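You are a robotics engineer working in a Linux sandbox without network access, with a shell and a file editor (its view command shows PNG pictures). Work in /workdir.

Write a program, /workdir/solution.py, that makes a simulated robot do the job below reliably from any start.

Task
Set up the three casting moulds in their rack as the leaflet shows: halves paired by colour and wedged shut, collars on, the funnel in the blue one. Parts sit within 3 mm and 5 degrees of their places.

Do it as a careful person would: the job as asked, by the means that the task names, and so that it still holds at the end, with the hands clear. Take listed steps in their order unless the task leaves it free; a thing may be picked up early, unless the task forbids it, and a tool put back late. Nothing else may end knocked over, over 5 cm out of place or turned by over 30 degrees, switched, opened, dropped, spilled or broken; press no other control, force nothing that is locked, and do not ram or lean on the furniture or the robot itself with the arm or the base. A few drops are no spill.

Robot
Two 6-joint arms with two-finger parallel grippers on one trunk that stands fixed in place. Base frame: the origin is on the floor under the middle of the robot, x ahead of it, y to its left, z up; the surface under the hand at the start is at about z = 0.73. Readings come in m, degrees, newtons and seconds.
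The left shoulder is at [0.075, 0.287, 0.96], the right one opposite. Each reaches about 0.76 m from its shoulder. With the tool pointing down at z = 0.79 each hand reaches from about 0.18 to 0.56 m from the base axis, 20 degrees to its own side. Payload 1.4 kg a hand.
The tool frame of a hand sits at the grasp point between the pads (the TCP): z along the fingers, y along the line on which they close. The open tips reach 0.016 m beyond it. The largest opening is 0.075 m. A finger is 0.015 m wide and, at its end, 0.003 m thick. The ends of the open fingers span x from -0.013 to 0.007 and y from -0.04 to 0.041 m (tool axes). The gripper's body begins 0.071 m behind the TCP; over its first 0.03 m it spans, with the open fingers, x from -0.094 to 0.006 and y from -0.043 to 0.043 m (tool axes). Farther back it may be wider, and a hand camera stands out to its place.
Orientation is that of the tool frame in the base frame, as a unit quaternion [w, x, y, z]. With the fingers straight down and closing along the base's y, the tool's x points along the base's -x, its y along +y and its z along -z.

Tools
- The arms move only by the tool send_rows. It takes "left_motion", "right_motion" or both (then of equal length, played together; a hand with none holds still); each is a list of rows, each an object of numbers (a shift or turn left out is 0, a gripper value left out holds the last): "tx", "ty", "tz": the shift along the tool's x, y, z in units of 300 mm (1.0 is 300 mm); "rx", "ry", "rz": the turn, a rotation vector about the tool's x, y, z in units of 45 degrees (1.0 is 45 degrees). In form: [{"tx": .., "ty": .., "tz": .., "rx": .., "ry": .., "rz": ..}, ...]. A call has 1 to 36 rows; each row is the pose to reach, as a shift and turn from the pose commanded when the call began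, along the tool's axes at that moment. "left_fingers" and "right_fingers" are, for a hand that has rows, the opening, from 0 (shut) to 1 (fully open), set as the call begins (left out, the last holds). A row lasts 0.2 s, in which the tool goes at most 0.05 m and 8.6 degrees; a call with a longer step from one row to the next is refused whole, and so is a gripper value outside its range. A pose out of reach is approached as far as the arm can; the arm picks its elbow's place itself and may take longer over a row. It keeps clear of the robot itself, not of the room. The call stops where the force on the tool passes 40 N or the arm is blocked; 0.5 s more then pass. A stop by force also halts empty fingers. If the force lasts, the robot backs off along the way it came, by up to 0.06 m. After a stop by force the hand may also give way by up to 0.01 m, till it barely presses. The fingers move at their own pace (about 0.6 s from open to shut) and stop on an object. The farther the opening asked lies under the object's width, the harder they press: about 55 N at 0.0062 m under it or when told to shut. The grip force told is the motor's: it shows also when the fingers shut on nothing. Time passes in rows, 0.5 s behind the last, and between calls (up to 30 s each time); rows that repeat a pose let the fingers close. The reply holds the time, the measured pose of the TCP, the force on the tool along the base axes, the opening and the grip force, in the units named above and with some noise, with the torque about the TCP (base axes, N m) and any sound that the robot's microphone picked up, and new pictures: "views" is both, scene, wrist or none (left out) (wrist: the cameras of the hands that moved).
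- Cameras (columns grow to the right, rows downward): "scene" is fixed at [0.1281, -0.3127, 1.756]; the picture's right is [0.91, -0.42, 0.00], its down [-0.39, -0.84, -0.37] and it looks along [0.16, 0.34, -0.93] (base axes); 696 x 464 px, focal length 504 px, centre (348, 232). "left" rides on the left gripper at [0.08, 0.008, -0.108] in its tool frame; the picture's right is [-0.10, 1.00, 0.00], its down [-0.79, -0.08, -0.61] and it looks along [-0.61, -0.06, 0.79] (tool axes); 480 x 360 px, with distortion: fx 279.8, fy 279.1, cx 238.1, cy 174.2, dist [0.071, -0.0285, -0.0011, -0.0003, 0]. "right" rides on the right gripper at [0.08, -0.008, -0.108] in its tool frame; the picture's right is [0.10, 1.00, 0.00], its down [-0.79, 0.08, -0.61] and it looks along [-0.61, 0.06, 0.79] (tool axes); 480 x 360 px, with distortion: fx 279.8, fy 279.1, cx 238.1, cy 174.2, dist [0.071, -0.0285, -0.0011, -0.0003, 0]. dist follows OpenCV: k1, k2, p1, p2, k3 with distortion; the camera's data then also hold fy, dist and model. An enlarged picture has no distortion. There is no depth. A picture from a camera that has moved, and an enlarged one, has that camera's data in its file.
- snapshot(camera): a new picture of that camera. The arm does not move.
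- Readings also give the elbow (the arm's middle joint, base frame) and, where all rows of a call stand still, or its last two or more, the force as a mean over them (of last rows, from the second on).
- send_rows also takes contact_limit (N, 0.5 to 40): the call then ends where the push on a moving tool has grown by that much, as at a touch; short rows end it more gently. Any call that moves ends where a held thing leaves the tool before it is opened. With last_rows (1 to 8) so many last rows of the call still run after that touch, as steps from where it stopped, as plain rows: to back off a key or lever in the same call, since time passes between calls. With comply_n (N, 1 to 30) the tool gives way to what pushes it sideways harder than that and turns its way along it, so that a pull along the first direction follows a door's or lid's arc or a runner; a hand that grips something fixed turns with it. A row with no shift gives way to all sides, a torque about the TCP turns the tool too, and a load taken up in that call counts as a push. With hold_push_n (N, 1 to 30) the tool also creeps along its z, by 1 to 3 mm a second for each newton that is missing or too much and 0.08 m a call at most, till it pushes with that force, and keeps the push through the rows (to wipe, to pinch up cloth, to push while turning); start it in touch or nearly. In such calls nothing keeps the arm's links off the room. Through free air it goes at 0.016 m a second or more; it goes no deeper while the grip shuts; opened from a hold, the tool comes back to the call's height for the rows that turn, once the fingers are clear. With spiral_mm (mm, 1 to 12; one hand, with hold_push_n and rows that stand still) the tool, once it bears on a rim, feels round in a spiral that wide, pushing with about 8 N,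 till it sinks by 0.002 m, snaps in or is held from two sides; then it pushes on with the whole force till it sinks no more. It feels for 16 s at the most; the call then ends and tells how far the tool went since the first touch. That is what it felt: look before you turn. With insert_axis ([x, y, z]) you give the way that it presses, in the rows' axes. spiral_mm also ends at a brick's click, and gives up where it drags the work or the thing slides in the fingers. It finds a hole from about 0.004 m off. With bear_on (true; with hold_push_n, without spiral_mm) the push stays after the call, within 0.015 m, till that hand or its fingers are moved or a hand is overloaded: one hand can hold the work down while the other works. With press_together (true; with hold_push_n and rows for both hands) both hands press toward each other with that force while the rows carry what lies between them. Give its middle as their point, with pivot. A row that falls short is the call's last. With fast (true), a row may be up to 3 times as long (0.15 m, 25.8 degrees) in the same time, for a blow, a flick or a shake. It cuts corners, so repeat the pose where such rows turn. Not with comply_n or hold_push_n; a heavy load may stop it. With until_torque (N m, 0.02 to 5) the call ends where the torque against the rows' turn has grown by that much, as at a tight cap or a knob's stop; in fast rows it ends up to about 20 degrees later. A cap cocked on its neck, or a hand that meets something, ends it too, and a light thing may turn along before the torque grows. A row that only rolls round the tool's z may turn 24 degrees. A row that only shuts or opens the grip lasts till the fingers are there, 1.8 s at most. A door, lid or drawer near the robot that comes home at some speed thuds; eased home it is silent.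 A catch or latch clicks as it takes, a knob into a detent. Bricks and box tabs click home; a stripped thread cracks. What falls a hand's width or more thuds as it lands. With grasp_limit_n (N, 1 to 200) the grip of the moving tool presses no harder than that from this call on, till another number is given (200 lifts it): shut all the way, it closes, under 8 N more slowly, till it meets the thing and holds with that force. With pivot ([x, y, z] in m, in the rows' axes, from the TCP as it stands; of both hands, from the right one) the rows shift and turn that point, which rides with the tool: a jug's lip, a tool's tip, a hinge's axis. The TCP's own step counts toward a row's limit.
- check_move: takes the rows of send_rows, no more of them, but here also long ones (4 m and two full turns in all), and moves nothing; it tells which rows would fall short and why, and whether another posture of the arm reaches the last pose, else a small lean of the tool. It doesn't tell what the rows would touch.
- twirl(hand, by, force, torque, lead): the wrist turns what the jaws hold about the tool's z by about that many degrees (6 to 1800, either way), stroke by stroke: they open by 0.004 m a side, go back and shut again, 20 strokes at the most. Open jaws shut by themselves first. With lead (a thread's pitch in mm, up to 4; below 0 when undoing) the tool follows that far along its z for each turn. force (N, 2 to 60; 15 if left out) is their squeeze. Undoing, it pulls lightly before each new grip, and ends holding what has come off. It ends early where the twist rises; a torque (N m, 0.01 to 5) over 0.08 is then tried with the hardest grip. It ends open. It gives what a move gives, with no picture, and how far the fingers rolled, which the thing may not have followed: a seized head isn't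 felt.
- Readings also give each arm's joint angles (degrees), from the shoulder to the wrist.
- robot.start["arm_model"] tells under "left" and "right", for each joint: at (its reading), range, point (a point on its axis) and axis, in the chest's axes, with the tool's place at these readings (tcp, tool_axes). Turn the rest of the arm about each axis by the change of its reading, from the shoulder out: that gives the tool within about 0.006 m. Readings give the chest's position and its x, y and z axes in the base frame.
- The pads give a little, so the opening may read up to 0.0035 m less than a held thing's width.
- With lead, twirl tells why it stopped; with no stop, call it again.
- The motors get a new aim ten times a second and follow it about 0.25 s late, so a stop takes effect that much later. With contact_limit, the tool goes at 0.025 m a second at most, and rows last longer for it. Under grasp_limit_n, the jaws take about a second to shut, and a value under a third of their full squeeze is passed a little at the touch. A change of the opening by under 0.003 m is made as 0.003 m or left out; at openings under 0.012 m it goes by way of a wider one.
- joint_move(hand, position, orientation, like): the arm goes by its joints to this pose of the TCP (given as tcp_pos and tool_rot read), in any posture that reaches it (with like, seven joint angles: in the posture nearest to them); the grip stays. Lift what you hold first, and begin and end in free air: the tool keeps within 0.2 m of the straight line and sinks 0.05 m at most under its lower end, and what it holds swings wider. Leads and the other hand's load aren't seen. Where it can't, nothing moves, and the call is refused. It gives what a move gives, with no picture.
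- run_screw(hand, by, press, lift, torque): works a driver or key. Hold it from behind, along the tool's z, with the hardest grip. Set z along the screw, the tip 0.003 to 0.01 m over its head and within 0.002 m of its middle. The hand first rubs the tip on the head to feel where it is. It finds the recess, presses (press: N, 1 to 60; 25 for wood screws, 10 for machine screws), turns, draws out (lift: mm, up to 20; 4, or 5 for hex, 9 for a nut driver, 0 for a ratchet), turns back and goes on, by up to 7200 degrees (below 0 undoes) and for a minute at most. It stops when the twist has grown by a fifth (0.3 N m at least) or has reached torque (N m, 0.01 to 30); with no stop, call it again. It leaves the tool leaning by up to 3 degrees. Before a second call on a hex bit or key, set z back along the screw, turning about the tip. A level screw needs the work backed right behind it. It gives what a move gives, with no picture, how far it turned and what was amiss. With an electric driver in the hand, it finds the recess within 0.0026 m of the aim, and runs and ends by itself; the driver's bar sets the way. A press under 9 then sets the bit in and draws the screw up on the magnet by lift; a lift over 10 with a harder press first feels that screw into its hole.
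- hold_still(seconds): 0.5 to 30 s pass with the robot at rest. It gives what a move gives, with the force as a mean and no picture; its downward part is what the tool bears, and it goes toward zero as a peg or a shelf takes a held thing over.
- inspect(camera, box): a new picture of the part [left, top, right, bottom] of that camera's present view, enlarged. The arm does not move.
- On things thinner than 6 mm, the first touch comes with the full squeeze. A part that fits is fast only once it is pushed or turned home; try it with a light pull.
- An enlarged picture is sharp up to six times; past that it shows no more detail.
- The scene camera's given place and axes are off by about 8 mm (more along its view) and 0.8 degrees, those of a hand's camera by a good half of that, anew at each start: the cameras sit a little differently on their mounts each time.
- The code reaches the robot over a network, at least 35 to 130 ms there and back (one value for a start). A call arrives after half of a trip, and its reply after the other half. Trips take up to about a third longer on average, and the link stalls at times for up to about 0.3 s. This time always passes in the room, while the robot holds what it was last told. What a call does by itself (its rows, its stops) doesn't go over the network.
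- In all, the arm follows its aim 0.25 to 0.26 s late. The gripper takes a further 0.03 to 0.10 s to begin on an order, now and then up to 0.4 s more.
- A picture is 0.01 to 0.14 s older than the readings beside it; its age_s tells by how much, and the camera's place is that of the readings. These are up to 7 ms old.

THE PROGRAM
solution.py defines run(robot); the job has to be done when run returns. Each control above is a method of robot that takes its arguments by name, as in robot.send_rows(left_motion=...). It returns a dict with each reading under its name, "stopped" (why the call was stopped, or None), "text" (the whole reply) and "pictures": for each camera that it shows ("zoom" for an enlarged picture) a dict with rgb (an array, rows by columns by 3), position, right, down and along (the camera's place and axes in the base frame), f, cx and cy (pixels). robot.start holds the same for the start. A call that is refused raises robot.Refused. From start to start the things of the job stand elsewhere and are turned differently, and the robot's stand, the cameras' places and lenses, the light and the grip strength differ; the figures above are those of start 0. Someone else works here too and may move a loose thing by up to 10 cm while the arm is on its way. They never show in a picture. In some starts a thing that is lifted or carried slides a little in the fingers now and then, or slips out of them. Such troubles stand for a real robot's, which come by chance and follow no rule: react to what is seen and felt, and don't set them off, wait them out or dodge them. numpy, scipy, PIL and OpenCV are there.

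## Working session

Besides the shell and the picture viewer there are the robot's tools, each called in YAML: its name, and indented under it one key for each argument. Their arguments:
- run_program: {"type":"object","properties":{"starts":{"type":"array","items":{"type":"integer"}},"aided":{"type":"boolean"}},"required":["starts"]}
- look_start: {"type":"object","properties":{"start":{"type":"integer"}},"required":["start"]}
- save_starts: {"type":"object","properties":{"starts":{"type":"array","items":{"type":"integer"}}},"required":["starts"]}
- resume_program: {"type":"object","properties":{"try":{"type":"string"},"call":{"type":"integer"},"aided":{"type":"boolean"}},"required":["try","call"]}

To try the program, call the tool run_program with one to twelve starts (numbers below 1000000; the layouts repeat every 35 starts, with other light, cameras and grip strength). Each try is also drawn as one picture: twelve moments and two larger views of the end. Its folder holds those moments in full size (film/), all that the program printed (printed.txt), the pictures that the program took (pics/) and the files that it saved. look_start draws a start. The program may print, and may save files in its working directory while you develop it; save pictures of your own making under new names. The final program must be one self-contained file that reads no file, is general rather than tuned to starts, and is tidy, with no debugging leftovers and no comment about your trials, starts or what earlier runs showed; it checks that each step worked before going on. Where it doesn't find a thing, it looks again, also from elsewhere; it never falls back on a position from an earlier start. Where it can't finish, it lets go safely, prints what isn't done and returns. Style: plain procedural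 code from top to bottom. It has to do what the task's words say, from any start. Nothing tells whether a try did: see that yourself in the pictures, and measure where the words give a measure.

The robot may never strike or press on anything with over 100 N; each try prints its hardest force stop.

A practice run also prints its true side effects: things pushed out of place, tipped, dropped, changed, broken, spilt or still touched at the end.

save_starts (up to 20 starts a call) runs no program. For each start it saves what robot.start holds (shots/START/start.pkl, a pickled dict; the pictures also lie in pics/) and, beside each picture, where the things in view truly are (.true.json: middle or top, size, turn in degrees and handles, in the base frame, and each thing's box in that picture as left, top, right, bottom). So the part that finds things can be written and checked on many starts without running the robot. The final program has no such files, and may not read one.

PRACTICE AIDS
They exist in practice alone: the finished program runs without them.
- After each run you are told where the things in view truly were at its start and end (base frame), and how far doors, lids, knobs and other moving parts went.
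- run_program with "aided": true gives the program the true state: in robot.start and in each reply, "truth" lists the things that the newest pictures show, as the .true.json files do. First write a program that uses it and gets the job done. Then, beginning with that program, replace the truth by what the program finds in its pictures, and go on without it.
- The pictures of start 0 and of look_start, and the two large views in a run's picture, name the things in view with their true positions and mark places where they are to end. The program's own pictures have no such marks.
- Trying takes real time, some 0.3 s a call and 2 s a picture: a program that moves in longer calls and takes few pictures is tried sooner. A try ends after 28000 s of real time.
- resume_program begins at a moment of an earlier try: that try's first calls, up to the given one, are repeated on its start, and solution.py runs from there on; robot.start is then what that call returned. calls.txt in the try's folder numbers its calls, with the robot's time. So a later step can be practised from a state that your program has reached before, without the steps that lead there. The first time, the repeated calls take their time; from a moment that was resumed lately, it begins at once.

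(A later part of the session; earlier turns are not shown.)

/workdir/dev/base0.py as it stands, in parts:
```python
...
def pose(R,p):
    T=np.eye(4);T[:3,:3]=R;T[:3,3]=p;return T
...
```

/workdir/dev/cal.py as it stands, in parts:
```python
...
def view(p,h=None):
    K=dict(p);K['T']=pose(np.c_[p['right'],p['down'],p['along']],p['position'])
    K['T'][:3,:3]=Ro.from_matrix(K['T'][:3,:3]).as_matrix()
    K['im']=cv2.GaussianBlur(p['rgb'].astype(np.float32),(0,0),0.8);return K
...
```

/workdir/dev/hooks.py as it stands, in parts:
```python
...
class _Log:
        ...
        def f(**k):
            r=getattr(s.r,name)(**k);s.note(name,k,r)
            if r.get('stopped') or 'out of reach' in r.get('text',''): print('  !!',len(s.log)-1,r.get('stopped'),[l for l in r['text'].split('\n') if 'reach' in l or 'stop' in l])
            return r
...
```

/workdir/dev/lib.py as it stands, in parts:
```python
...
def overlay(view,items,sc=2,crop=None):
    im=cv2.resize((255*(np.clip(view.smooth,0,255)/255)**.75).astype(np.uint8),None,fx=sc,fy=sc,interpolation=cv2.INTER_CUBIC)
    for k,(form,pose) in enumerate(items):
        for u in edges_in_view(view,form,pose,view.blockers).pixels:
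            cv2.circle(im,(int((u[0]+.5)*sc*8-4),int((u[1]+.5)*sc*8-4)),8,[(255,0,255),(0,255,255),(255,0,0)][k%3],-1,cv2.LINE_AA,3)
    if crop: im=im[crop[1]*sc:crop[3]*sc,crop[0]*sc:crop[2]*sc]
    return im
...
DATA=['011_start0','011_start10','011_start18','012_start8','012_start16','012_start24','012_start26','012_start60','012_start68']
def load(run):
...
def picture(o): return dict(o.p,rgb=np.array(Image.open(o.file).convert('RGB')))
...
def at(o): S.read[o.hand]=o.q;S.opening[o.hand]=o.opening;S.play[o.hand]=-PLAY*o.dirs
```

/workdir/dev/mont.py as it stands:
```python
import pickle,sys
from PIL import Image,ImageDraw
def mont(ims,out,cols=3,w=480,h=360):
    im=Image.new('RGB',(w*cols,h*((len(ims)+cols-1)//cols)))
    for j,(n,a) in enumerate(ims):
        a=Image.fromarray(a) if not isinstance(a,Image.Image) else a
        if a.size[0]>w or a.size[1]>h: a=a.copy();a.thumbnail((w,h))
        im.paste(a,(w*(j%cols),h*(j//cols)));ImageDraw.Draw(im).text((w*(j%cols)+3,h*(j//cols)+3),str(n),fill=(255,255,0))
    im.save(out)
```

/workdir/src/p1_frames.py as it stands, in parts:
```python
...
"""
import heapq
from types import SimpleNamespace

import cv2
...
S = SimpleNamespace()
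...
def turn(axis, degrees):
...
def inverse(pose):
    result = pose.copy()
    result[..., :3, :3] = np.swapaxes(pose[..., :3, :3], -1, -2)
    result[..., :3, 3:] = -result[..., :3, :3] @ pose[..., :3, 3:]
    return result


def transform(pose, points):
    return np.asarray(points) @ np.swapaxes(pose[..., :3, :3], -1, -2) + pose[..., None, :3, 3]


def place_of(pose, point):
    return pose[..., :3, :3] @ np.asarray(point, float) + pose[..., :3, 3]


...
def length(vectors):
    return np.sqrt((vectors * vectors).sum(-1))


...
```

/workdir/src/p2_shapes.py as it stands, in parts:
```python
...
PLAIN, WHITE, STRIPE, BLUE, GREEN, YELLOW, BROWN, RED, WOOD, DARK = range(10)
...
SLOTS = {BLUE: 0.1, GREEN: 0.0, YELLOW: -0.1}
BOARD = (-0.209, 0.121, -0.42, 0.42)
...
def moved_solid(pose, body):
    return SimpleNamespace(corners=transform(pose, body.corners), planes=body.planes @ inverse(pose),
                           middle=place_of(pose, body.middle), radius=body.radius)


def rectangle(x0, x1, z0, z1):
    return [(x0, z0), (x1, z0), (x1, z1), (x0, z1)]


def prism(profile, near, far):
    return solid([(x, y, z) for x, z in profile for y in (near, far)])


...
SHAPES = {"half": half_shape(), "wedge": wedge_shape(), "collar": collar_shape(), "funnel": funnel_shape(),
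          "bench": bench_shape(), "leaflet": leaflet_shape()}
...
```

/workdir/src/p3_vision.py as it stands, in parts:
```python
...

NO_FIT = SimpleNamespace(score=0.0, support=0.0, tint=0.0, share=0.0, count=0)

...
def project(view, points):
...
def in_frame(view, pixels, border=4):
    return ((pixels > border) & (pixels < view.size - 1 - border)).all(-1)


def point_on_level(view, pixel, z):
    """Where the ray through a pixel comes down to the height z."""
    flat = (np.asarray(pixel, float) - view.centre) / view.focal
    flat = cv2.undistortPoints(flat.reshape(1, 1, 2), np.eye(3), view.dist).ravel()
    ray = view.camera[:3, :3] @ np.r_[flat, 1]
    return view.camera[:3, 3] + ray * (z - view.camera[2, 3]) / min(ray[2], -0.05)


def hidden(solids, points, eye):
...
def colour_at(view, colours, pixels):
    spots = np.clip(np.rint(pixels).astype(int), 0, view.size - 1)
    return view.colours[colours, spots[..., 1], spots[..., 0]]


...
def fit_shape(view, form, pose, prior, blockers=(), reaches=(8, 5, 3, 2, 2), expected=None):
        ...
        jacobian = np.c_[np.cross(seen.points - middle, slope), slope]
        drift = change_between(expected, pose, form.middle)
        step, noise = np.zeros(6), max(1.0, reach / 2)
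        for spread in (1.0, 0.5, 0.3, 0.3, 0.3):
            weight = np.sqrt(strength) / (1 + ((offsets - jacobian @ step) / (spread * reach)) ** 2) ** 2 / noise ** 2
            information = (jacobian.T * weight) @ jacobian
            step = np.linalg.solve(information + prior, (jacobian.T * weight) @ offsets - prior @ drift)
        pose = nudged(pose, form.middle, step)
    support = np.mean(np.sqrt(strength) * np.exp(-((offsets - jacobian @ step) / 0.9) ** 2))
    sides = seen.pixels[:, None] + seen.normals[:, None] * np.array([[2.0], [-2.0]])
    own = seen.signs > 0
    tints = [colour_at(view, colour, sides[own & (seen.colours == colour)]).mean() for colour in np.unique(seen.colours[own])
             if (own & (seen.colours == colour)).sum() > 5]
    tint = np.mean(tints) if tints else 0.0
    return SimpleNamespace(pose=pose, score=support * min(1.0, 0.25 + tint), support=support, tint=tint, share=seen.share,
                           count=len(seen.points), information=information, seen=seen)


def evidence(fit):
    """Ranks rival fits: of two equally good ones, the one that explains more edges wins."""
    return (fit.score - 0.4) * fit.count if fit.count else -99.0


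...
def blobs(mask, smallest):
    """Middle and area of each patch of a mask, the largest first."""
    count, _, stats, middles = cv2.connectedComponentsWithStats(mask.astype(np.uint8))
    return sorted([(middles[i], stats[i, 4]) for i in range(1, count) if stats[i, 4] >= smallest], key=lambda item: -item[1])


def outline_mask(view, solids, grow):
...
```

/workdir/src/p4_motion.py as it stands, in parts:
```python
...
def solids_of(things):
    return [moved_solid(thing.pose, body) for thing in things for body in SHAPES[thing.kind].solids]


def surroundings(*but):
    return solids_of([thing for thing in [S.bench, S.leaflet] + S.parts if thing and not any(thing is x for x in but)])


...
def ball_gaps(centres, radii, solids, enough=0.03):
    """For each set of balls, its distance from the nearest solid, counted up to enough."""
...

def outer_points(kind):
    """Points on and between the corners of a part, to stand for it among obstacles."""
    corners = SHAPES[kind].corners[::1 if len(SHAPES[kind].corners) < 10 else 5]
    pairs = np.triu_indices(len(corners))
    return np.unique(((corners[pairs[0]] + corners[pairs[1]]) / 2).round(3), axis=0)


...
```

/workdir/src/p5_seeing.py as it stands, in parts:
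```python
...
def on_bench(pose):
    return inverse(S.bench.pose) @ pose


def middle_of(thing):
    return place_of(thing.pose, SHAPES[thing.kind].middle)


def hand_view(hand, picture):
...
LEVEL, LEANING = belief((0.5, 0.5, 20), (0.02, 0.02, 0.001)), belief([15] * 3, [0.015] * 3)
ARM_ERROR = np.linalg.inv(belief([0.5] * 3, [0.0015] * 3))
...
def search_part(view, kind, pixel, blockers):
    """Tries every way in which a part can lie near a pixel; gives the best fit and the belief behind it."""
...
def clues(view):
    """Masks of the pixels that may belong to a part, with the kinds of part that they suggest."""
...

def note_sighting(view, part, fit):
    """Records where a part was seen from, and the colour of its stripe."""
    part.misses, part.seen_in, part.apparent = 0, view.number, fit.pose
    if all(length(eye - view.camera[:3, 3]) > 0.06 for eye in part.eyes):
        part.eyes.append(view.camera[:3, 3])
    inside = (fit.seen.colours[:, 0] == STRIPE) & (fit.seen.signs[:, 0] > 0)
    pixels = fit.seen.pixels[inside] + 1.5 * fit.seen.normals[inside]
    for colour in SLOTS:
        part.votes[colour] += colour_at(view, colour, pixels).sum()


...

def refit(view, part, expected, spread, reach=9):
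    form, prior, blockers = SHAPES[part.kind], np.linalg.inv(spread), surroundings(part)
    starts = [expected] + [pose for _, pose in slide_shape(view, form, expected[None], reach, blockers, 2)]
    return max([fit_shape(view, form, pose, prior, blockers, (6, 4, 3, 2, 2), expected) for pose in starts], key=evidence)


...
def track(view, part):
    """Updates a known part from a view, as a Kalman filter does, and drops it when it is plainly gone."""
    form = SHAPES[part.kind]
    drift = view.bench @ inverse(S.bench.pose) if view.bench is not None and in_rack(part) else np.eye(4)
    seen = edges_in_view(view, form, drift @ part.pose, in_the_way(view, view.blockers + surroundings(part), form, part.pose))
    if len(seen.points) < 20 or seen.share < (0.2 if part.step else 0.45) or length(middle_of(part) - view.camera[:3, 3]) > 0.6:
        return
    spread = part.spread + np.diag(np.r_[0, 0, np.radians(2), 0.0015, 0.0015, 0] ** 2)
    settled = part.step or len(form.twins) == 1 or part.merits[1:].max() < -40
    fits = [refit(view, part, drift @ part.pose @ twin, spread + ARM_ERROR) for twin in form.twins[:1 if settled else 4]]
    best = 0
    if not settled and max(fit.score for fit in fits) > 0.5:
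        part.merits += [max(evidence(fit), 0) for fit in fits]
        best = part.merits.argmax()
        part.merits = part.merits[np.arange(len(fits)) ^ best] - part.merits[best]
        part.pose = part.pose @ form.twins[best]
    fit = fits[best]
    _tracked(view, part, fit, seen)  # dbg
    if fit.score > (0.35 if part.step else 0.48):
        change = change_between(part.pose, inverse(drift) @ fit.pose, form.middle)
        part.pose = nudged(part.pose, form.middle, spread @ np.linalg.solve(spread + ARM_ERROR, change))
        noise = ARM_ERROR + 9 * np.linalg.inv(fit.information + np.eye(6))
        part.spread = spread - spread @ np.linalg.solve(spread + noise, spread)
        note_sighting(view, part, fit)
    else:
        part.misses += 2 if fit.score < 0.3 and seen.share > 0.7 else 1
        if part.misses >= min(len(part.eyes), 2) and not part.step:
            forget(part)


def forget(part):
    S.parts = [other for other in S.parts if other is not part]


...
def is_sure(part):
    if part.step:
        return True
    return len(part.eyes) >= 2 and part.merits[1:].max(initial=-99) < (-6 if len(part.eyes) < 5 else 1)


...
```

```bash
SQUEEZE = {"half": 35, "wedge": 30, "collar": 20, "funnel": 12}


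def grasp_set(kind, families):
    """Tool poses in a part's frame.  A family is: yaw of the closing line, width, and pad places with their costs."""
    tools, widths, costs = [], [], []
    for yaw, width, pads in families:
        for *pad, cost in pads:
            for flip in (0,) if SHAPES[kind].axial else (0, 180):
                poses = shift(*pad) @ turn("z", yaw + flip) @ turn("y", np.arange(-180, 180, 12)) @ DOWN @ shift(*-np.array(PAD))
                balls = hand_balls(width + PLAY_ROOM)
                free = poses[ball_gaps(transform(poses, balls[:, :3]), balls[:, 3], SHAPES[kind].solids) > 0.005]
                tools, widths, costs = tools + list(free), widths + [width] * len(free), costs + [cost] * len(free)
    return SimpleNamespace(tools=np.array(tools), widths=np.array(widths), costs=np.array(costs))


GRASPS = {
    "half": grasp_set("half", [(0, 0.058, [(0, 0, 0.066, 0), (0, 0, 0.045, 0.3)]),
                               (90, 0.028, [(0, y, z, 2) for y in (-0.021, 0.021) for z in (0.07, 0.045)])]),
    "wedge": grasp_set("wedge", [(0, 0.04, [(-0.011, 0, 0.067, 0), (-0.009, 0, 0.06, 0.1), (-0.004, 0, 0.052, 0.5), (-0.011, 0, 0.052, 0.5)]),
                                 (90, 0.015, [(-0.0075, y, 0.052, 2) for y in (-0.01, 0.01)])]),
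    "collar": grasp_set("collar", [(0, 0.039, [(0, 0, 0.0205, 0)])]),
    "funnel": grasp_set("funnel", [(0, 0.056, [(0, 0, 0.053, 0)])]),
}


def same_poses(kind, pose):
    """All poses that come to the same for a part."""
    return pose @ turn("z", np.arange(0, 360, 15) if SHAPES[kind].axial else [0])


def access_costs(hand, kind, poses, solids, least_gap):
    """The cost of each grasp of a part at each pose, with the way in and the lift; infinite if there is no room."""
    grasps = GRASPS[kind]
    tools = poses[:, None] @ grasps.tools
    costs = np.full(tools.shape[:2], np.inf)
    for width in np.unique(grasps.widths):
        chosen = np.nonzero((grasps.widths == width) & (tools[..., 2, 2] < -0.1))
        cost = 0.5 * (np.degrees(np.arccos(np.clip(-tools[chosen][:, 2, 2], -1, 1))) / 45) ** 2
        room, gap = np.full(len(cost), 90.0), np.ones(len(cost))
        for lift, back in ((0, 0), (0, STANDOFF), (0.1, 0), (0, 0.04), (0.04, 0)):
            q = joints_for(hand, shift(z=lift) @ tools[chosen] @ shift(z=-back))
            room = np.minimum(room, np.minimum(joint_room(as_read(hand, q)), np.nan_to_num(q[:, 2] - 20) / 2))
            fine = room > 2
            gap[fine] = np.minimum(gap[fine], arm_gaps(hand, q[fine], width + PLAY_ROOM, solids)) if fine.any() else 0
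            fine &= gap > least_gap
            chosen, cost, room, gap = (chosen[0][fine], chosen[1][fine]), cost[fine], room[fine], gap[fine]
        costs[chosen] = cost + ramp(room, 14, 2) + 2 * ramp(gap, 0.012, 0.0) ** 2
    return costs


def best_access(kind, places, solids, least_gap):
    """For each place (a set of poses with extra costs) and each grasp of either hand: the least cost and its pose."""
    poses = np.concatenate([place.poses for place in places])
    costs = np.hstack([access_costs(hand, kind, poses, solids, least_gap) for hand in SIDE])
    costs += np.concatenate([place.costs * np.ones(len(place.poses)) for place in places])[:, None]
    blocks = np.split(costs, np.cumsum([len(place.poses) for place in places])[:-1])
    return np.array([block.min(0) for block in blocks]), np.array([block.argmin(0) for block in blocks])


def waysides(part):
    """Free places where a part can be put down, to be taken again in another way or by the other hand."""
    form, others = SHAPES[part.kind], solids_of([other for other in S.parts if other is not part])
    fixed = solids_of([S.bench])[:-1]
    spots = np.array([(x, y, 0.02) for x in np.arange(-0.16, 0.09, 0.01) for y in np.arange(-0.37, 0.38, 0.01)])
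    room = ball_gaps(transform(S.bench.pose, spots)[:, None], 0.0, others + fixed, 0.07) - 0.01 * abs(spots[:, 1])
    poses, size = [], length(form.corners - form.middle).max()
    rests = form.rests[:1] if part.kind in ("half", "funnel") else form.rests[1:3] if part.kind == "wedge" else form.rests[:2]
    for _ in range(10):
        spot = spots[room.argmax()]
        for rest in rests:
            yaws = [0] if form.axial and rest[2, 2] > 0.99 else np.arange(0, 360, 30)
            poses += list(S.bench.pose @ shift(*spot[:2]) @ turn("z", yaws) @ rest)
        room[length(spots - spot) < 0.09] = -1
    if part.kind == "wedge":
        poses += [S.bench.pose @ shift(HOLDER_X, y) @ turn("z", yaw) @ shift(0.0053) for y in (-0.075, 0, 0.075) for yaw in (0, 180)]
        fixed = fixed[:3] + fixed[5:]
    gaps = ball_gaps(transform(np.array(poses), outer_points(part.kind)), 0.0, others + fixed)
    return [SimpleNamespace(poses=same_poses(part.kind, pose), costs=ramp(gap, 0.025, 0.01) + 0.5 * (pose[2, 2] < 0.99))
            for pose, gap in zip(poses, gaps) if gap > 0.01]


def plan_move(part, goal, least_gap=0.002):
    """The first pick and place on the cheapest way to a goal: hand, grasp, where to put the part and the whole cost."""
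    grasps, solids = GRASPS[part.kind], obstacles(part)
    source = SimpleNamespace(poses=same_poses(part.kind, part.pose), costs=0.0)
    (first, last), (taken, put) = best_access(part.kind, [source, goal], solids, least_gap)
    own = np.tile(grasps.costs, 2)
    first = first + own + [S.failures.get((id(part), i), 0) for i in range(len(own))]
    to_go, via = last, np.full(len(last), -1)
    if np.isfinite(first).any() and (first + last).min() > first.min() + last.min() + REGRASP:
        places = waysides(part)
        between, chosen = best_access(part.kind, places, solids, max(least_gap, 0.003))
        for _ in range(3):
            onward = between + REGRASP + (between + own + to_go).min(1)[:, None]
            via, to_go = np.where(onward.min(0) < last, onward.argmin(0), -1), np.minimum(onward.min(0), last)
    i = (first + to_go).argmin()
    hand, grasp = list(SIDE)[i // len(grasps.tools)], i % len(grasps.tools)
    end = goal.poses[put[i]] if via[i] < 0 else places[via[i]].poses[chosen[via[i], i]]
    return SimpleNamespace(part=part, cost=(first + to_go)[i], hand=hand, number=i, grasp=grasps.tools[grasp], width=grasps.widths[grasp],
                           start=on_bench(source.poses[taken[i]]), end=on_bench(end), final=via[i] < 0)


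# ---------------------------------------------------------------- the steps of the leaflet

def leaflet_steps():
    rows = [("back half", "half", BACK_X - 0.014, FLOOR_Z, 180), ("front half", "half", FRONT_X + 0.014, FLOOR_Z, 0),
            ("wedge", "wedge", FRONT_X, FLOOR_Z + 0.003, 0), ("collar", "collar", JOINT_X, MOULD_Z - 0.008, 0),
            ("funnel", "funnel", JOINT_X, MOULD_Z - 0.002, 0)]
    return [SimpleNamespace(name=name, kind=kind, colour=colour, pose=shift(x, y, z) @ turn("z", yaw), part=None)
            for name, kind, x, z, yaw in rows for colour, y in SLOTS.items() if kind != "funnel" or colour == BLUE]


def step_of(name, colour):
    return next(step for step in S.steps if step.name == name and step.colour == colour)


def goal_of(step):
    """Where the hand may let go.  A wedge is dropped the last bit, as the fingers do not pass the mould."""
    if step.kind == "wedge":
        heights = np.arange(0.004, 0.034, 0.003)
        return SimpleNamespace(poses=S.bench.pose @ shift(-0.001, 0, heights) @ step.pose, costs=60 * heights)
    return SimpleNamespace(poses=same_poses(step.kind, S.bench.pose @ step.pose), costs=0.0)


def candidates(step):
    """The loose parts that may serve for a step.  A half whose stripe is hidden has the colour that is short."""
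    loose = [part for part in S.parts if part.kind == step.kind and not part.step and is_sure(part)]
    if step.kind != "half":
        return loose
    named = [part for part in S.parts if part.kind == "half" and is_sure(part) and colour_of(part) == step.colour]
    unnamed = [part for part in loose if colour_of(part) is None]
    return [part for part in loose if colour_of(part) == step.colour] + (unnamed if len(named) < 2 and len(unnamed) == 1 else [])


def choose_move(step):
    """The best move towards a step.  Of two halves, the one that suits the front better is kept for it."""
    parts = candidates(step)
    for least_gap in (0.002, 0.0):
        moves = [plan_move(part, goal_of(step), least_gap) for part in parts]
        costs = np.array([move.cost for move in moves])
        if step.name == "back half" and len(parts) == 2:
            costs += [min(plan_move(part, goal_of(step_of("front half", step.colour))).cost, 20) for part in parts[::-1]]
        if np.isfinite(costs).any():
            return moves[costs.argmin()]
    raise Trouble(f"no way to take a {step.kind}" if parts else f"no {step.kind} found")
EOF
cat > dev/lib.py <<'EOF'
import pickle,json,sys,time,glob,os
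from PIL import Image,ImageDraw
for _f in sorted(glob.glob('/workdir/src/p*.py')): exec(compile(open(_f).read(),_f,'exec'))
exec(open('/workdir/dev/mont.py').read())
np.set_printoptions(precision=4,suppress=True,linewidth=200)
def start(s): return pickle.load(open(f'/workdir/shots/{s}/start.pkl','rb'))
def truth_of(s):
    t={}
    for c in ('scene','left','right'):
        for x in json.load(open(f'/workdir/shots/{s%35}/pics/000_{c}.true.json'))['things']: t[(x['name'],tuple(x['centre']))]=x
    return list(t.values())
def pic_pose(p):
    T=shift(*p['position']);T[:3,:3]=Rotation.from_matrix(np.c_[p['right'],p['down'],p['along']]).as_matrix();return T
def overlay(view,items,sc=2,crop=None):
    im=cv2.resize((255*(np.clip(view.smooth,0,255)/255)**.75).astype(np.uint8),None,fx=sc,fy=sc,interpolation=cv2.INTER_CUBIC)
    for k,(form,pose) in enumerate(items):
        for u in edges_in_view(view,form,pose,view.blockers).pixels:
            cv2.circle(im,(int((u[0]+.5)*sc*8-4),int((u[1]+.5)*sc*8-4)),8,[(255,0,255),(0,255,255),(255,0,0)][k%3],-1,cv2.LINE_AA,3)
    if crop: im=im[crop[1]*sc:crop[3]*sc,crop[0]*sc:crop[2]*sc]
    return im
exec(open('/workdir/dev/hooks.py').read())
DATA=['011_start0','011_start10','011_start18','012_start8','012_start16','012_start24','012_start26','012_start60','012_start68']
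def load(run):
    log=pickle.load(open(f'/workdir/runs/{run}/log.pkl','rb'));out=[];S.read={};S.play={};S.opening={};S.held=None;prev=None;dirs={h:np.zeros(6) for h in SIDE}
    files={c:sorted(glob.glob(f'/workdir/runs/{run}/pics/*_{c}.png'),key=lambda f:int(os.path.basename(f).split('_')[0])) for c in ('left','right','scene','zoom')}
    for i,(name,k,m,tag) in enumerate(log):
        if 'left_tcp_pos' in m:
            take_readings(m)
            if prev:
                for h in SIDE: dirs[h]=np.where(abs(S.read[h]-prev[h])>.3,np.sign(S.read[h]-prev[h]),dirs[h])
            prev=dict(S.read)
        for c,p in m['pictures'].items():
            if not files[c]: continue
            f=files[c].pop(0)
            h=c if c in SIDE else k.get('camera') if c=='zoom' else None
            out.append(SimpleNamespace(i=i,cam=c,hand=h,file=f,p=p,q=S.read.get(h),opening=S.opening.get(h),dirs=dirs.get(h),truth=m.get('truth'),tag=tag))
    return out
def picture(o): return dict(o.p,rgb=np.array(Image.open(o.file).convert('RGB')))
def run_truth(run,obs):
    tt={}
    for o in obs:
        for t in o.truth or []: tt[t['name'],tuple(np.round(t['centre'],2))]=t
    return _true_things(tt.values())
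def reset():
    S.__dict__.clear();S.read={};S.play={};S.opening={};S.offset={h:np.zeros(6) for h in SIDE};S.mount={h:camera_mount(h) for h in SIDE};S.mount_support={h:0 for h in SIDE};S.sightings=[];S.bench=S.leaflet=S.held=None;S.parts=[];S.table=.73;S.random=np.random.RandomState(0);S.last_view={};S.views=0;S.failures={};S.steps=leaflet_steps()
def at(o): S.read[o.hand]=o.q;S.opening[o.hand]=o.opening;S.play[o.hand]=-PLAY*o.dirs
EOF
cat >> dev/hooks.py <<'EOF'
_TR=[]
def _note(*a): pass
def _tracked(view,part,fit,seen): _TR.append((view.number,part.kind,fit.score,fit.count,seen.share,bool(part.step)))
def _held(view,fit): pass
EOF
cat > tmp/s1.py <<'EOF'
exec(open('dev/lib.py').read())
def report(th):
    B=[t for t in th if t.kind=='bench'][0].pose;M=S.bench.pose@inverse(B);out=[]
    for p in S.parts:
        c=middle_of(p);t=min([t for t in th if t.kind not in('bench','leaflet')],key=lambda t:length(place_of(M,t.centre)-c));d=length(place_of(M,t.centre)-c)*1e3
        ang=np.degrees(length(to_vector(inverse(M@t.pose)@p.pose)[:3])) if p.kind in('half','wedge') and t.tilt<5 else np.degrees(np.arccos(p.pose[2,2]))-t.tilt
        bad=t.kind!=p.kind or d>5 or abs(ang)>3 or (p.kind=='half' and colour_of(p)!=t.colour)
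        if bad or not is_sure(p) or t.tilt>5: out.append('%s%s %s d%.0f a%.0f tilt%d eyes%d m%.0f col%s/%s'%('BAD ' if bad else '',p.kind,'sure' if is_sure(p) else '?',d,ang,t.tilt,len(p.eyes),p.merits[1:].max(initial=-99),colour_of(p),t.colour))
    L=[t for t in th if t.kind=='leaflet']
    print('   ',len(S.parts),[k for k in COUNTS if not is_complete(k)],'leaflet',S.leaflet and (S.leaflet.sure,(to_vector(inverse(M@L[0].pose)@S.leaflet.pose)*[57,57,57,1e3,1e3,1e3]).round()[2:5]),out)
for run in sys.argv[1:]:
    obs=[o for o in load(run) if o.cam in SIDE];th=run_truth(run,obs);reset();t0=time.time();print(run)
    for n,o in enumerate(obs):
        at(o);look(o.hand,picture(o))
        if n in (12,len(obs)-1): report(th)
    print('    time',time.time()-t0)
    S.last_view={};pickle.dump((dict(S.__dict__),obs,th),open(f'tmp/st_{run}.pkl','wb'))
pickle.dump(_TR,open(f'tmp/tr_{run}.pkl','wb'))
EOF
export OMP_NUM_THREADS=1; (python tmp/s1.py 011_start0 011_start10 011_start18 012_start8 > tmp/o1 2>&1 & python tmp/s1.py 012_start16 012_start24 012_start26 012_start60 012_start68 > tmp/o2 2>&1; wait); cat tmp/o1 tmp/o2
```

```text
011_start0
    16 ['collar', 'funnel'] leaflet (np.True_, array([-1.,  2.,  2.])) ['funnel ? d2 a0 tilt0 eyes1 m-99 colNone/None', 'half ? d2 a1 tilt0 eyes1 m0 col4/4', 'BAD collar ? d64 a119 tilt0 eyes1 m-99 colNone/None']
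    19 [] leaflet (np.True_, array([-1.,  2.,  2.])) ['BAD collar sure d5 a1 tilt0 eyes11 m-99 colNone/None', 'BAD half sure d5 a1 tilt0 eyes4 m-10 col5/5', 'BAD collar ? d117 a92 tilt0 eyes1 m-99 colNone/None', 'BAD half ? d175 a144 tilt0 eyes1 m0 colNone/4']
    time 50.243544816970825
011_start10
    13 ['half', 'collar', 'funnel'] leaflet (np.True_, array([-0., -4.,  0.])) ['half ? d3 a1 tilt0 eyes3 m-5 col4/4', 'BAD half sure d3 a-0 tilt90 eyes3 m-60 colNone/3', 'funnel ? d1 a0 tilt0 eyes1 m-99 colNone/None', 'half ? d3 a1 tilt0 eyes1 m0 col5/5', 'BAD collar sure d9 a0 tilt0 eyes2 m-99 colNone/None', 'collar ? d5 a3 tilt0 eyes1 m-99 colNone/None', 'BAD half ? d2 a180 tilt0 eyes2 m-0 colNone/5']
    20 [] leaflet (np.True_, array([-0., -4.,  0.])) ['half sure d1 a0 tilt90 eyes6 m-60 col3/3', 'BAD collar sure d6 a2 tilt0 eyes6 m-99 colNone/None', 'BAD half ? d117 a141 tilt0 eyes2 m-0 colNone/4', 'BAD half ? d120 a147 tilt0 eyes2 m-1 colNone/5', 'BAD half ? d60 a96 tilt0 eyes1 m0 colNone/5', 'BAD half ? d144 a109 tilt0 eyes1 m0 colNone/5']
    time 70.45152974128723
011_start18
    13 ['half', 'collar'] leaflet (None, array([ 0., -6., -0.])) ['wedge sure d1 a0 tilt81 eyes8 m-6 colNone/None', 'BAD half ? d2 a180 tilt0 eyes2 m-1 col3/3', 'BAD funnel sure d8 a0 tilt0 eyes2 m-99 colNone/None', 'BAD collar ? d26 a94 tilt0 eyes1 m-99 colNone/None', 'collar ? d4 a0 tilt0 eyes1 m-99 colNone/None', 'BAD half ? d170 a132 tilt0 eyes1 m0 colNone/None', 'half ? d1 a1 tilt0 eyes1 m0 col5/5', 'BAD collar ? d38 a91 tilt0 eyes1 m-99 colNone/3']
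    16 ['half', 'collar'] leaflet (np.True_, array([ 0., -6., -0.])) ['wedge sure d2 a0 tilt81 eyes9 m-5 colNone/None', 'BAD funnel sure d6 a0 tilt0 eyes3 m-99 colNone/None', 'BAD collar sure d5 a0 tilt0 eyes3 m-99 colNone/None', 'BAD half sure d2 a-0 tilt90 eyes4 m-46 colNone/4', 'BAD half ? d160 a100 tilt0 eyes2 m-0 colNone/None', 'BAD half ? d137 a92 tilt0 eyes1 m0 colNone/None', 'BAD wedge ? d20 a-0 tilt81 eyes1 m-0 colNone/None', 'BAD half ? d80 a133 tilt0 eyes1 m0 colNone/5', 'BAD half ? d77 a126 tilt0 eyes1 m0 colNone/None', 'half ? d3 a0 tilt0 eyes1 m0 col5/5']
    time 39.36808633804321
012_start8
    13 ['half', 'wedge'] leaflet None ['funnel sure d3 a1 tilt65 eyes4 m-99 colNone/None', 'BAD half ? d133 a145 tilt0 eyes1 m0 colNone/None', 'BAD wedge ? d5 a0 tilt0 eyes1 m0 colNone/None', 'BAD wedge ? d73 a154 tilt0 eyes1 m0 colNone/None']
    21 [] leaflet (np.True_, array([ -0.,   2., -11.])) ['funnel sure d3 a1 tilt65 eyes8 m-99 colNone/None', 'BAD collar ? d5 a0 tilt0 eyes1 m-99 colNone/None', 'BAD half ? d7 a-1 tilt90 eyes1 m0 col5/5', 'BAD half sure d32 a5 tilt90 eyes3 m-35 colNone/5', 'BAD half ? d125 a90 tilt0 eyes4 m-1 colNone/3', 'BAD half sure d205 a128 tilt0 eyes3 m-13 colNone/5', 'half ? d2 a0 tilt0 eyes1 m0 col5/5']
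    time 63.2133994102478
012_start16
    17 ['funnel'] leaflet (np.True_, array([0., 4., 0.])) ['BAD collar ? d91 a90 tilt0 eyes1 m-99 colNone/3', 'wedge sure d1 a0 tilt81 eyes4 m-17 colNone/None', 'wedge ? d1 a0 tilt0 eyes1 m0 colNone/None', 'BAD wedge ? d5 a9 tilt81 eyes1 m0 colNone/None', 'wedge ? d1 a0 tilt0 eyes1 m0 colNone/None', 'BAD half ? d70 a85 tilt0 eyes1 m0 colNone/5']
    22 ['funnel'] leaflet (np.True_, array([0., 4., 0.])) ['BAD collar sure d92 a90 tilt0 eyes2 m-99 colNone/3', 'wedge sure d2 a1 tilt81 eyes8 m-35 colNone/None', 'wedge ? d2 a1 tilt0 eyes3 m-6 colNone/None', 'wedge sure d2 a0 tilt81 eyes5 m-12 colNone/None', 'wedge ? d3 a0 tilt0 eyes3 m-4 colNone/None', 'wedge sure d4 a1 tilt81 eyes5 m-26 colNone/None', 'wedge sure d4 a1 tilt81 eyes6 m-23 colNone/None', 'BAD half ? d108 a179 tilt0 eyes1 m0 colNone/4', 'BAD half ? d113 a93 tilt0 eyes1 m0 colNone/5']
    time 48.499953746795654
012_start24
    17 ['half'] leaflet (None, array([ -4., -12.,  12.])) ['half ? d5 a0 tilt0 eyes1 m0 col4/4', 'funnel sure d1 a1 tilt65 eyes2 m-99 colNone/None', 'BAD wedge sure d6 a9 tilt81 eyes3 m-11 colNone/None', 'BAD half ? d108 a178 tilt0 eyes1 m0 colNone/5', 'BAD collar ? d73 a90 tilt0 eyes1 m-99 colNone/3', 'half ? d5 a1 tilt0 eyes1 m0 col4/4', 'BAD half ? d175 a91 tilt0 eyes1 m0 colNone/4']
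    18 [] leaflet (np.True_, array([1., 3., 5.])) ['funnel sure d1 a1 tilt65 eyes7 m-99 colNone/None', 'wedge sure d2 a1 tilt81 eyes14 m-42 colNone/None', 'BAD collar ? d73 a90 tilt0 eyes1 m-99 colNone/3', 'BAD collar ? d147 a90 tilt0 eyes1 m-99 colNone/5', 'BAD half ? d123 a107 tilt0 eyes1 m0 colNone/3']
    time 47.52724003791809
012_start26
    13 ['collar', 'funnel'] leaflet (np.False_, array([0., 2., 6.])) ['wedge sure d1 a-0 tilt55 eyes5 m-43 colNone/None', 'BAD funnel ? d12 a0 tilt0 eyes1 m-99 colNone/None', 'BAD collar ? d9 a0 tilt0 eyes1 m-99 colNone/None']
    17 ['funnel'] leaflet (np.True_, array([ 1., -8., -1.])) ['wedge sure d3 a-0 tilt55 eyes18 m-43 colNone/None', 'BAD wedge ? d127 a121 tilt0 eyes1 m0 colNone/3', 'funnel ? d1 a0 tilt0 eyes1 m-99 colNone/None', 'BAD half ? d118 a120 tilt0 eyes1 m0 colNone/None']
    time 51.06581974029541
012_start60
    18 ['funnel'] leaflet (None, array([ 0.,  0., -1.])) ['wedge sure d2 a0 tilt81 eyes7 m-16 colNone/None', 'BAD wedge sure d6 a9 tilt81 eyes6 m-8 colNone/None', 'BAD collar sure d8 a0 tilt0 eyes2 m-99 colNone/None', 'funnel ? d2 a0 tilt0 eyes1 m-99 colNone/None', 'half ? d3 a0 tilt0 eyes1 m0 col3/3', 'wedge sure d2 a1 tilt81 eyes4 m-25 colNone/None', 'BAD half ? d129 a170 tilt0 eyes1 m0 colNone/None', 'BAD half ? d108 a119 tilt0 eyes1 m0 colNone/4']
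    18 [] leaflet (np.True_, array([ 0.,  0., -1.])) ['wedge sure d1 a0 tilt81 eyes15 m-41 colNone/None', 'wedge sure d1 a0 tilt81 eyes16 m-44 colNone/None', 'half ? d2 a1 tilt0 eyes2 m-5 col3/3', 'wedge sure d1 a1 tilt81 eyes13 m-32 colNone/None', 'BAD half ? d142 a87 tilt0 eyes1 m0 colNone/None', 'BAD half ? d161 a128 tilt0 eyes1 m0 colNone/4']
    time 46.38945174217224
012_start68
    24 [] leaflet (np.False_, array([-1.,  2., -9.])) ['funnel sure d2 a-1 tilt68 eyes3 m-99 colNone/None', 'BAD half ? d1 a180 tilt0 eyes4 m-1 col3/3', 'half ? d3 a0 tilt0 eyes1 m0 col4/4', 'BAD half ? d57 a180 tilt0 eyes1 m0 colNone/None', 'BAD wedge ? d14 a175 tilt0 eyes1 m0 colNone/None', 'BAD half ? d100 a97 tilt0 eyes1 m0 colNone/None']
    28 [] leaflet (np.True_, array([-1.,  2., -9.])) ['funnel sure d1 a0 tilt68 eyes8 m-99 colNone/None', 'BAD collar sure d5 a0 tilt0 eyes12 m-99 colNone/None', 'BAD half ? d114 a94 tilt0 eyes1 m0 colNone/None', 'BAD half sure d81 a90 tilt0 eyes3 m-15 colNone/None', 'half ? d1 a0 tilt0 eyes1 m0 col3/3', 'BAD half ? d210 a120 tilt0 eyes1 m0 colNone/5']
    time 45.35491394996643
```

```bash
cd /workdir && cat > tmp/s2.py <<'EOF'
exec(open('dev/lib.py').read())
def crop(v,kind,pose,size=120):
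    px=project(v,transform(pose,SHAPES[kind].corners))[0];c=px.mean(0);r=max(25,abs(px-c).max()*1.6)
    im=overlay(v,[(SHAPES[kind],pose)],3);M=np.array([[size/(6*r),0,size/2-c[0]*size/(2*r)],[0,size/(6*r),size/2-c[1]*size/(2*r)]])
    return cv2.warpAffine(im,M,(size,size),flags=cv2.INTER_AREA)
ims=[]
for run in sys.argv[2:]:
    st,obs,th=pickle.load(open(f'tmp/st_{run}.pkl','rb'));S.__dict__.update(st)
    B=[t for t in th if t.kind=='bench'][0].pose;M=S.bench.pose@inverse(B)
    for p in S.parts:
        c=middle_of(p);t=min([t for t in th if t.kind not in('bench','leaflet')],key=lambda t:length(place_of(M,t.centre)-c));d=length(place_of(M,t.centre)-c)*1e3
        if d>12 or t.kind!=p.kind or len(p.eyes)<2:
            o=obs[p.seen_in-1];at(o);v=hand_view(o.hand,picture(o));f=refit(v,p,p.apparent,p.spread)
            x=place_of(on_bench(p.pose),SHAPES[p.kind].middle)
            ims.append(('%s %.2f n%d e%d d%.0f\n%.2f %.2f %.3f'%(p.kind[0],f.score,f.count,len(p.eyes),d,*x),crop(v,p.kind,p.apparent,140)))
mont(ims,sys.argv[1],9,140,140)
EOF
python tmp/s2.py tmp/a.png 011_start0 011_start10 011_start18 012_start8 012_start16 012_start24 012_start26 012_start60 012_start68
```

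```text
(no output)
```

View /workdir/tmp/a.png

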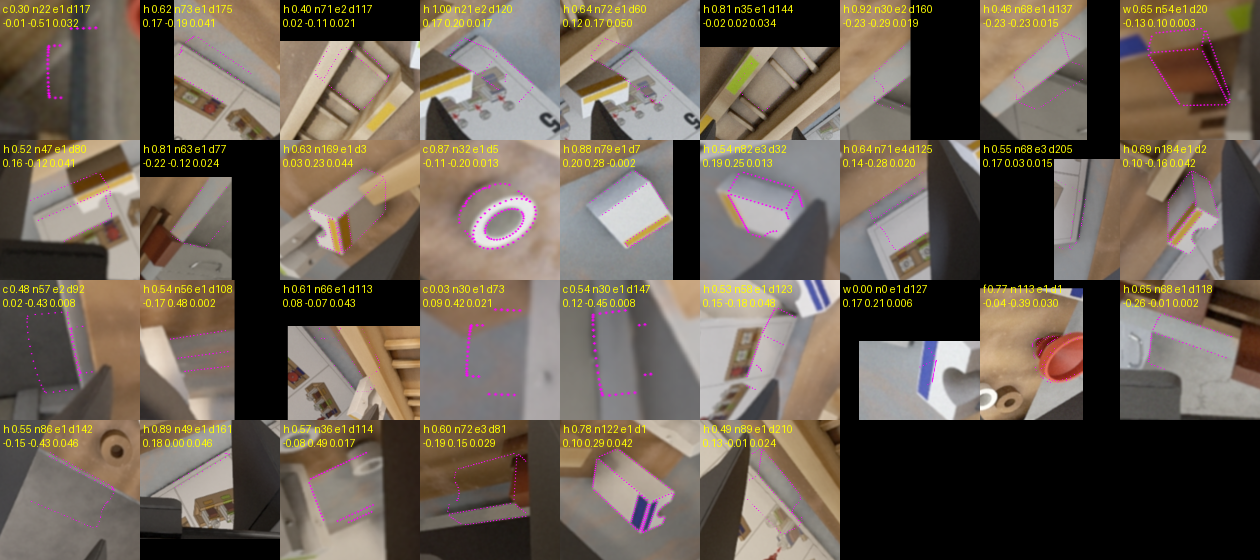

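```bash
cd /workdir && python - <<'EOF'
s=open('src/p3_vision.py').read()
s=s.replace('''    support = np.mean(np.sqrt(strength) * np.exp(-((offsets - jacobian @ step) / 0.9) ** 2))
''','''    backing = np.sqrt(strength) * np.exp(-((offsets - jacobian @ step) / 0.9) ** 2)
    facing = (seen.normals @ turn("z", np.arange(0, 180, 15))[:, :2, 0].T) ** 4
    support, weakest = backing.mean(), (backing @ facing / (facing.sum(0) + 0.5)).min()
''')
s=s.replace('''support=support, tint=tint, share=seen.share,
                           count=''','''support=support, weakest=weakest, tint=tint,
                           share=seen.share, count=''')
s=s.replace("support=0.0, tint=0.0,","support=0.0, weakest=0.0, tint=0.0,")
open('src/p3_vision.py','w').write(s)

s=open('src/p5_seeing.py').read()
a=s.index('def note_sighting');b=s.index('def refit')
s=s[:a]+'''def is_clear_fit(fit):
    return fit.score > 0.53 and fit.weakest > 0.42 and fit.share > 0.5 and evidence(fit) > 8


def note_sighting(view, part, fit):
    """Records where a part was seen from, and the colour of its stripe."""
    part.misses, part.seen_in, part.fit = 0, view.number, fit
    if is_clear_fit(fit) and all(length(eye - view.camera[:3, 3]) > 0.06 for eye in part.eyes):
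        part.eyes.append(view.camera[:3, 3])
    inside = (fit.seen.colours[:, 0] == STRIPE) & (fit.seen.signs[:, 0] > 0)
    pixels = fit.seen.pixels[inside] + 1.5 * fit.seen.normals[inside]
    for colour in SLOTS:
        part.votes[colour] += colour_at(view, colour, pixels).sum()


def can_rest(kind, pose):
    return any(abs(pose[2, 2] - rest[2, 2]) < 0.05 if SHAPES[kind].axial else pose[2, :3] @ rest[2, :3] > 0.998
               for rest in SHAPES[kind].rests)


def new_part(kind, fit, prior):
    """merits tell how the part's look-alike poses compare with this one; spread is the pose's covariance."""
    merits = np.array([0.0 if can_rest(kind, fit.pose @ twin) or not can_rest(kind, fit.pose) else -99 for twin in SHAPES[kind].twins])
    spread = np.linalg.inv(prior + np.linalg.inv(9 * np.linalg.inv(fit.information + np.eye(6)) + ARM_ERROR))
    return SimpleNamespace(kind=kind, pose=fit.pose, spread=spread, merits=merits, eyes=[], votes=dict.fromkeys(SLOTS, 0.0),
                           step=None, checks=0)


def overlaps(part, solids):
    middle = SHAPES[part.kind].middle
    core = transform(part.pose, middle + 0.7 * (outer_points(part.kind) - middle))
    return ball_gaps(core, 0.0, solids) < -0.001


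def find_new_parts(view):
    """Explains the coloured patches that no known part accounts for well."""
    shaky = [part for part in S.parts if not part.step and (part.misses or (part.seen_in == view.number and part.fit.score < 0.58))]
    labels = [moved_solid(S.bench.pose, prism(rectangle(-0.056, -0.04, 0.031, 0.062), y - 0.025, y + 0.025)) for y in SLOTS.values()]
    known = outline_mask(view, view.blockers + surroundings(S.bench, *shaky) + labels, 3)
    for mask, kinds in clues(view):
        for pixel, area in blobs(cv2.erode((mask & ~known).astype(np.uint8), np.ones((2, 2))), 12)[:10]:
            spot = point_on_level(view, pixel, S.bench.pose[2, 3] + 0.03)
            x, y, _ = place_of(inverse(S.bench.pose), spot)
            distance = length(spot - view.camera[:3, 3])
            on_table = -0.3 < x < (0.32 if S.leaflet else BOARD[1]) and abs(y) < 0.56 and distance < 0.65
            if known[int(pixel[1]), int(pixel[0])] or not on_table or not 0.006 < np.sqrt(area) * distance / view.focal[0] < 0.12:
                continue
            solids = surroundings(*shaky)
            fit, prior, kind = max([search_part(view, kind, pixel, solids) for kind in kinds], key=lambda item: evidence(item[0]))
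            if not is_clear_fit(fit) or (prior is LEANING and fit.score < 0.62):
                continue
            part = new_part(kind, fit, prior)
            rivals = [other for other in shaky if overlaps(part, solids_of([other]))]
            if overlaps(part, solids) or any(not other.misses and evidence(other.fit) + 6 > evidence(fit) for other in rivals):
                continue
            note_sighting(view, part, fit)
            forget(*rivals)
            S.parts.append(part)
            known |= outline_mask(view, solids_of([part]), 3)


'''+s[b:]
s=s.replace('''def forget(part):
    S.parts = [other for other in S.parts if other is not part]''','''def forget(*parts):
    S.parts = [part for part in S.parts if not any(part is other for other in parts)]''')
s=s.replace('''    settled = part.step or len(form.twins) == 1 or part.merits[1:].max() < -40
    fits = [refit(view, part, drift @ part.pose @ twin, spread + ARM_ERROR) for twin in form.twins[:1 if settled else 4]]
    best = 0
    if not settled and max(fit.score for fit in fits) > 0.5:
''','''    fits = [refit(view, part, drift @ part.pose @ twin, spread + ARM_ERROR) if merit > -40 else NO_FIT
            for twin, merit in zip(form.twins, part.merits)]
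    best = 0
    if any(is_clear_fit(fit) for fit in fits):
''')
s=s.replace('''    if fit.score > (0.35 if part.step else 0.48):''','''    if fit.score > 0.35 if part.step else fit.score > 0.45 and fit.weakest > 0.25:''')
s=s.replace("part.merits[1:].max(initial=-99) < (-6 if len(part.eyes) < 5 else 1)","part.merits[1:].max(initial=-99) < (-20 if part.checks < 4 else 1)")
open('src/p5_seeing.py','w').write(s)
s=open('src/p4_motion.py').read()
s=s.replace("def outer_points(kind):","@lru_cache(None)\ndef outer_points(kind):")
open('src/p4_motion.py','w').write(s)
s=open('src/p1_frames.py').read()
s=s.replace("import heapq\n","import heapq\nfrom functools import lru_cache\n")
open('src/p1_frames.py','w').write(s)
EOF
sed -i 's/p.apparent/p.fit.pose/g' tmp/s2.py; sed -i 's/d>5 or/d>8 or/' tmp/s1.py
export OMP_NUM_THREADS=1; (python tmp/s1.py 011_start0 011_start10 011_start18 012_start8 > tmp/o1 2>&1 & python tmp/s1.py 012_start16 012_start24 012_start26 012_start60 012_start68 > tmp/o2 2>&1; wait); cat tmp/o1 tmp/o2 | grep -v time
```

```text
011_start0
    12 ['collar', 'funnel'] leaflet (np.True_, array([-1.,  2.,  2.])) ['funnel ? d2 a0 tilt0 eyes1 m-99 colNone/None']
    13 [] leaflet (np.True_, array([-1.,  2.,  2.])) []
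011_start10
    13 ['half', 'collar', 'funnel'] leaflet (np.True_, array([-0., -5.,  1.])) ['BAD half sure d2 a-0 tilt90 eyes4 m-60 colNone/3', 'funnel ? d1 a0 tilt0 eyes1 m-99 colNone/None', 'half ? d3 a1 tilt0 eyes1 m0 col5/5', 'BAD collar sure d9 a0 tilt0 eyes2 m-99 colNone/None', 'collar ? d5 a3 tilt0 eyes1 m-99 colNone/None', 'half ? d1 a0 tilt0 eyes1 m0 col5/5']
    13 ['funnel'] leaflet (np.True_, array([-0., -5.,  1.])) ['half sure d1 a0 tilt90 eyes6 m-99 col3/3', 'funnel ? d4 a0 tilt0 eyes1 m-99 colNone/None']
011_start18
    12 ['half', 'wedge', 'collar', 'funnel'] leaflet (None, array([ 0., -6., -0.])) ['wedge ? d1 a0 tilt81 eyes7 m-4 colNone/None', 'half ? d2 a1 tilt0 eyes1 m0 col3/3', 'funnel ? d8 a0 tilt0 eyes1 m-99 colNone/None', 'collar ? d4 a0 tilt0 eyes1 m-99 colNone/None', 'BAD half ? d170 a132 tilt0 eyes1 m0 colNone/None', 'half ? d1 a1 tilt0 eyes1 m0 col5/5', 'BAD collar ? d38 a91 tilt0 eyes1 m-99 colNone/3']
    11 ['half', 'wedge', 'collar', 'funnel'] leaflet (np.True_, array([ 0., -6., -0.])) ['wedge ? d2 a0 tilt81 eyes8 m-3 colNone/None', 'BAD half sure d2 a-0 tilt90 eyes4 m-81 colNone/4', 'BAD half ? d77 a126 tilt0 eyes1 m0 colNone/None', 'half ? d3 a0 tilt0 eyes1 m0 col5/5']
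012_start8
    12 ['half', 'wedge'] leaflet (None, array([  0., -21., 242.])) ['funnel sure d3 a1 tilt65 eyes3 m-99 colNone/None', 'BAD half ? d1 a1 tilt0 eyes1 m0 colNone/5', 'BAD half ? d140 a126 tilt0 eyes1 m0 colNone/5', 'wedge ? d5 a0 tilt0 eyes1 m-99 colNone/None']
    13 ['half'] leaflet (np.False_, array([  0.,   2., -11.])) ['funnel sure d3 a1 tilt65 eyes5 m-99 colNone/None', 'BAD half ? d9 a-1 tilt90 eyes2 m-10 col5/5']
012_start16
    12 ['wedge', 'funnel'] leaflet (np.True_, array([-1., -1.,  3.])) ['wedge ? d1 a0 tilt81 eyes4 m-17 colNone/None', 'wedge ? d1 a0 tilt0 eyes1 m-99 colNone/None']
    13 ['funnel'] leaflet (np.True_, array([-1., -1.,  3.])) ['wedge sure d2 a1 tilt81 eyes10 m-99 colNone/None', 'BAD half ? d108 a179 tilt0 eyes1 m0 colNone/4']
012_start24
    13 ['half', 'wedge'] leaflet (None, array([ -4., -12.,  12.])) ['half ? d5 a0 tilt0 eyes1 m0 col4/4', 'funnel sure d1 a1 tilt65 eyes2 m-99 colNone/None', 'BAD half ? d108 a178 tilt0 eyes1 m0 colNone/5', 'wedge ? d4 a0 tilt81 eyes1 m0 colNone/None', 'half ? d5 a1 tilt0 eyes1 m0 col4/4']
    13 [] leaflet (np.True_, array([1., 3., 5.])) ['wedge sure d2 a1 tilt81 eyes12 m-99 colNone/None', 'funnel sure d1 a1 tilt65 eyes5 m-99 colNone/None']
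012_start26
    12 ['half', 'collar', 'funnel'] leaflet (np.False_, array([0., 2., 6.])) ['wedge sure d1 a0 tilt55 eyes5 m-99 colNone/None', 'BAD funnel ? d12 a0 tilt0 eyes1 m-99 colNone/None', 'BAD collar ? d9 a0 tilt0 eyes1 m-99 colNone/None']
    12 ['funnel'] leaflet (np.True_, array([ 1., -8., -1.])) ['wedge sure d3 a-0 tilt55 eyes15 m-99 colNone/None']
012_start60
    13 ['half', 'wedge', 'funnel'] leaflet (None, array([ 0.,  0., -1.])) ['wedge ? d2 a0 tilt81 eyes7 m-20 colNone/None', 'BAD wedge ? d6 a9 tilt81 eyes6 m-8 colNone/None', 'funnel ? d2 a0 tilt0 eyes1 m-99 colNone/None', 'BAD half ? d129 a170 tilt0 eyes1 m0 colNone/None']
    13 ['funnel'] leaflet (np.True_, array([ 0.,  0., -1.])) ['wedge sure d1 a1 tilt81 eyes17 m-99 colNone/None', 'wedge sure d1 a0 tilt81 eyes16 m-75 colNone/None', 'funnel ? d3 a0 tilt0 eyes1 m-99 colNone/None']
012_start68
    13 ['half'] leaflet (np.False_, array([-1.,  3., -7.])) ['funnel sure d1 a-1 tilt68 eyes2 m-99 colNone/None', 'half ? d2 a0 tilt0 eyes1 m0 col3/3']
    14 [] leaflet (np.True_, array([-1.,  3., -7.])) ['funnel sure d1 a0 tilt68 eyes7 m-99 colNone/None', 'BAD half ? d109 a93 tilt0 eyes1 m0 colNone/5']
```

```bash
cd /workdir && cat > tmp/f1.py <<'EOF'
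exec(open('dev/lib.py').read())
exec(open('tmp/s2.py').read().split('ims=[]')[0].split('\n',1)[1])
ims=[]
for run in DATA:
    st,obs,th=pickle.load(open(f'tmp/st_{run}.pkl','rb'));S.__dict__.update(st)
    B=[t for t in th if t.kind=='bench'][0].pose;M=S.bench.pose@inverse(B);t=[t for t in th if t.kind=='funnel'][0];c=place_of(M,t.centre);n=0
    S.parts=[p for p in S.parts if p.kind!='funnel']
    for o in obs[4:]:
        at(o);v=hand_view(o.hand,picture(o));px,d=project(v,c[None])
        if in_frame(v,px,30)[0] and d[0]<.4 and not hidden(v.blockers,c[None],v.camera[:3,3])[0] and n<3:
            f,pr,k=search_part(v,'funnel',px[0],surroundings());n+=1
            if f.count: ims.append(('%.2f s%.2f t%.2f\nw%.2f n%d sh%.2f'%(f.score,f.support,f.tint,f.weakest,f.count,f.share),crop(v,'funnel',f.pose,180)))
mont(ims[:21],'tmp/a.png',7,180,180)
EOF
python tmp/f1.py
```

```text
(no output)
```

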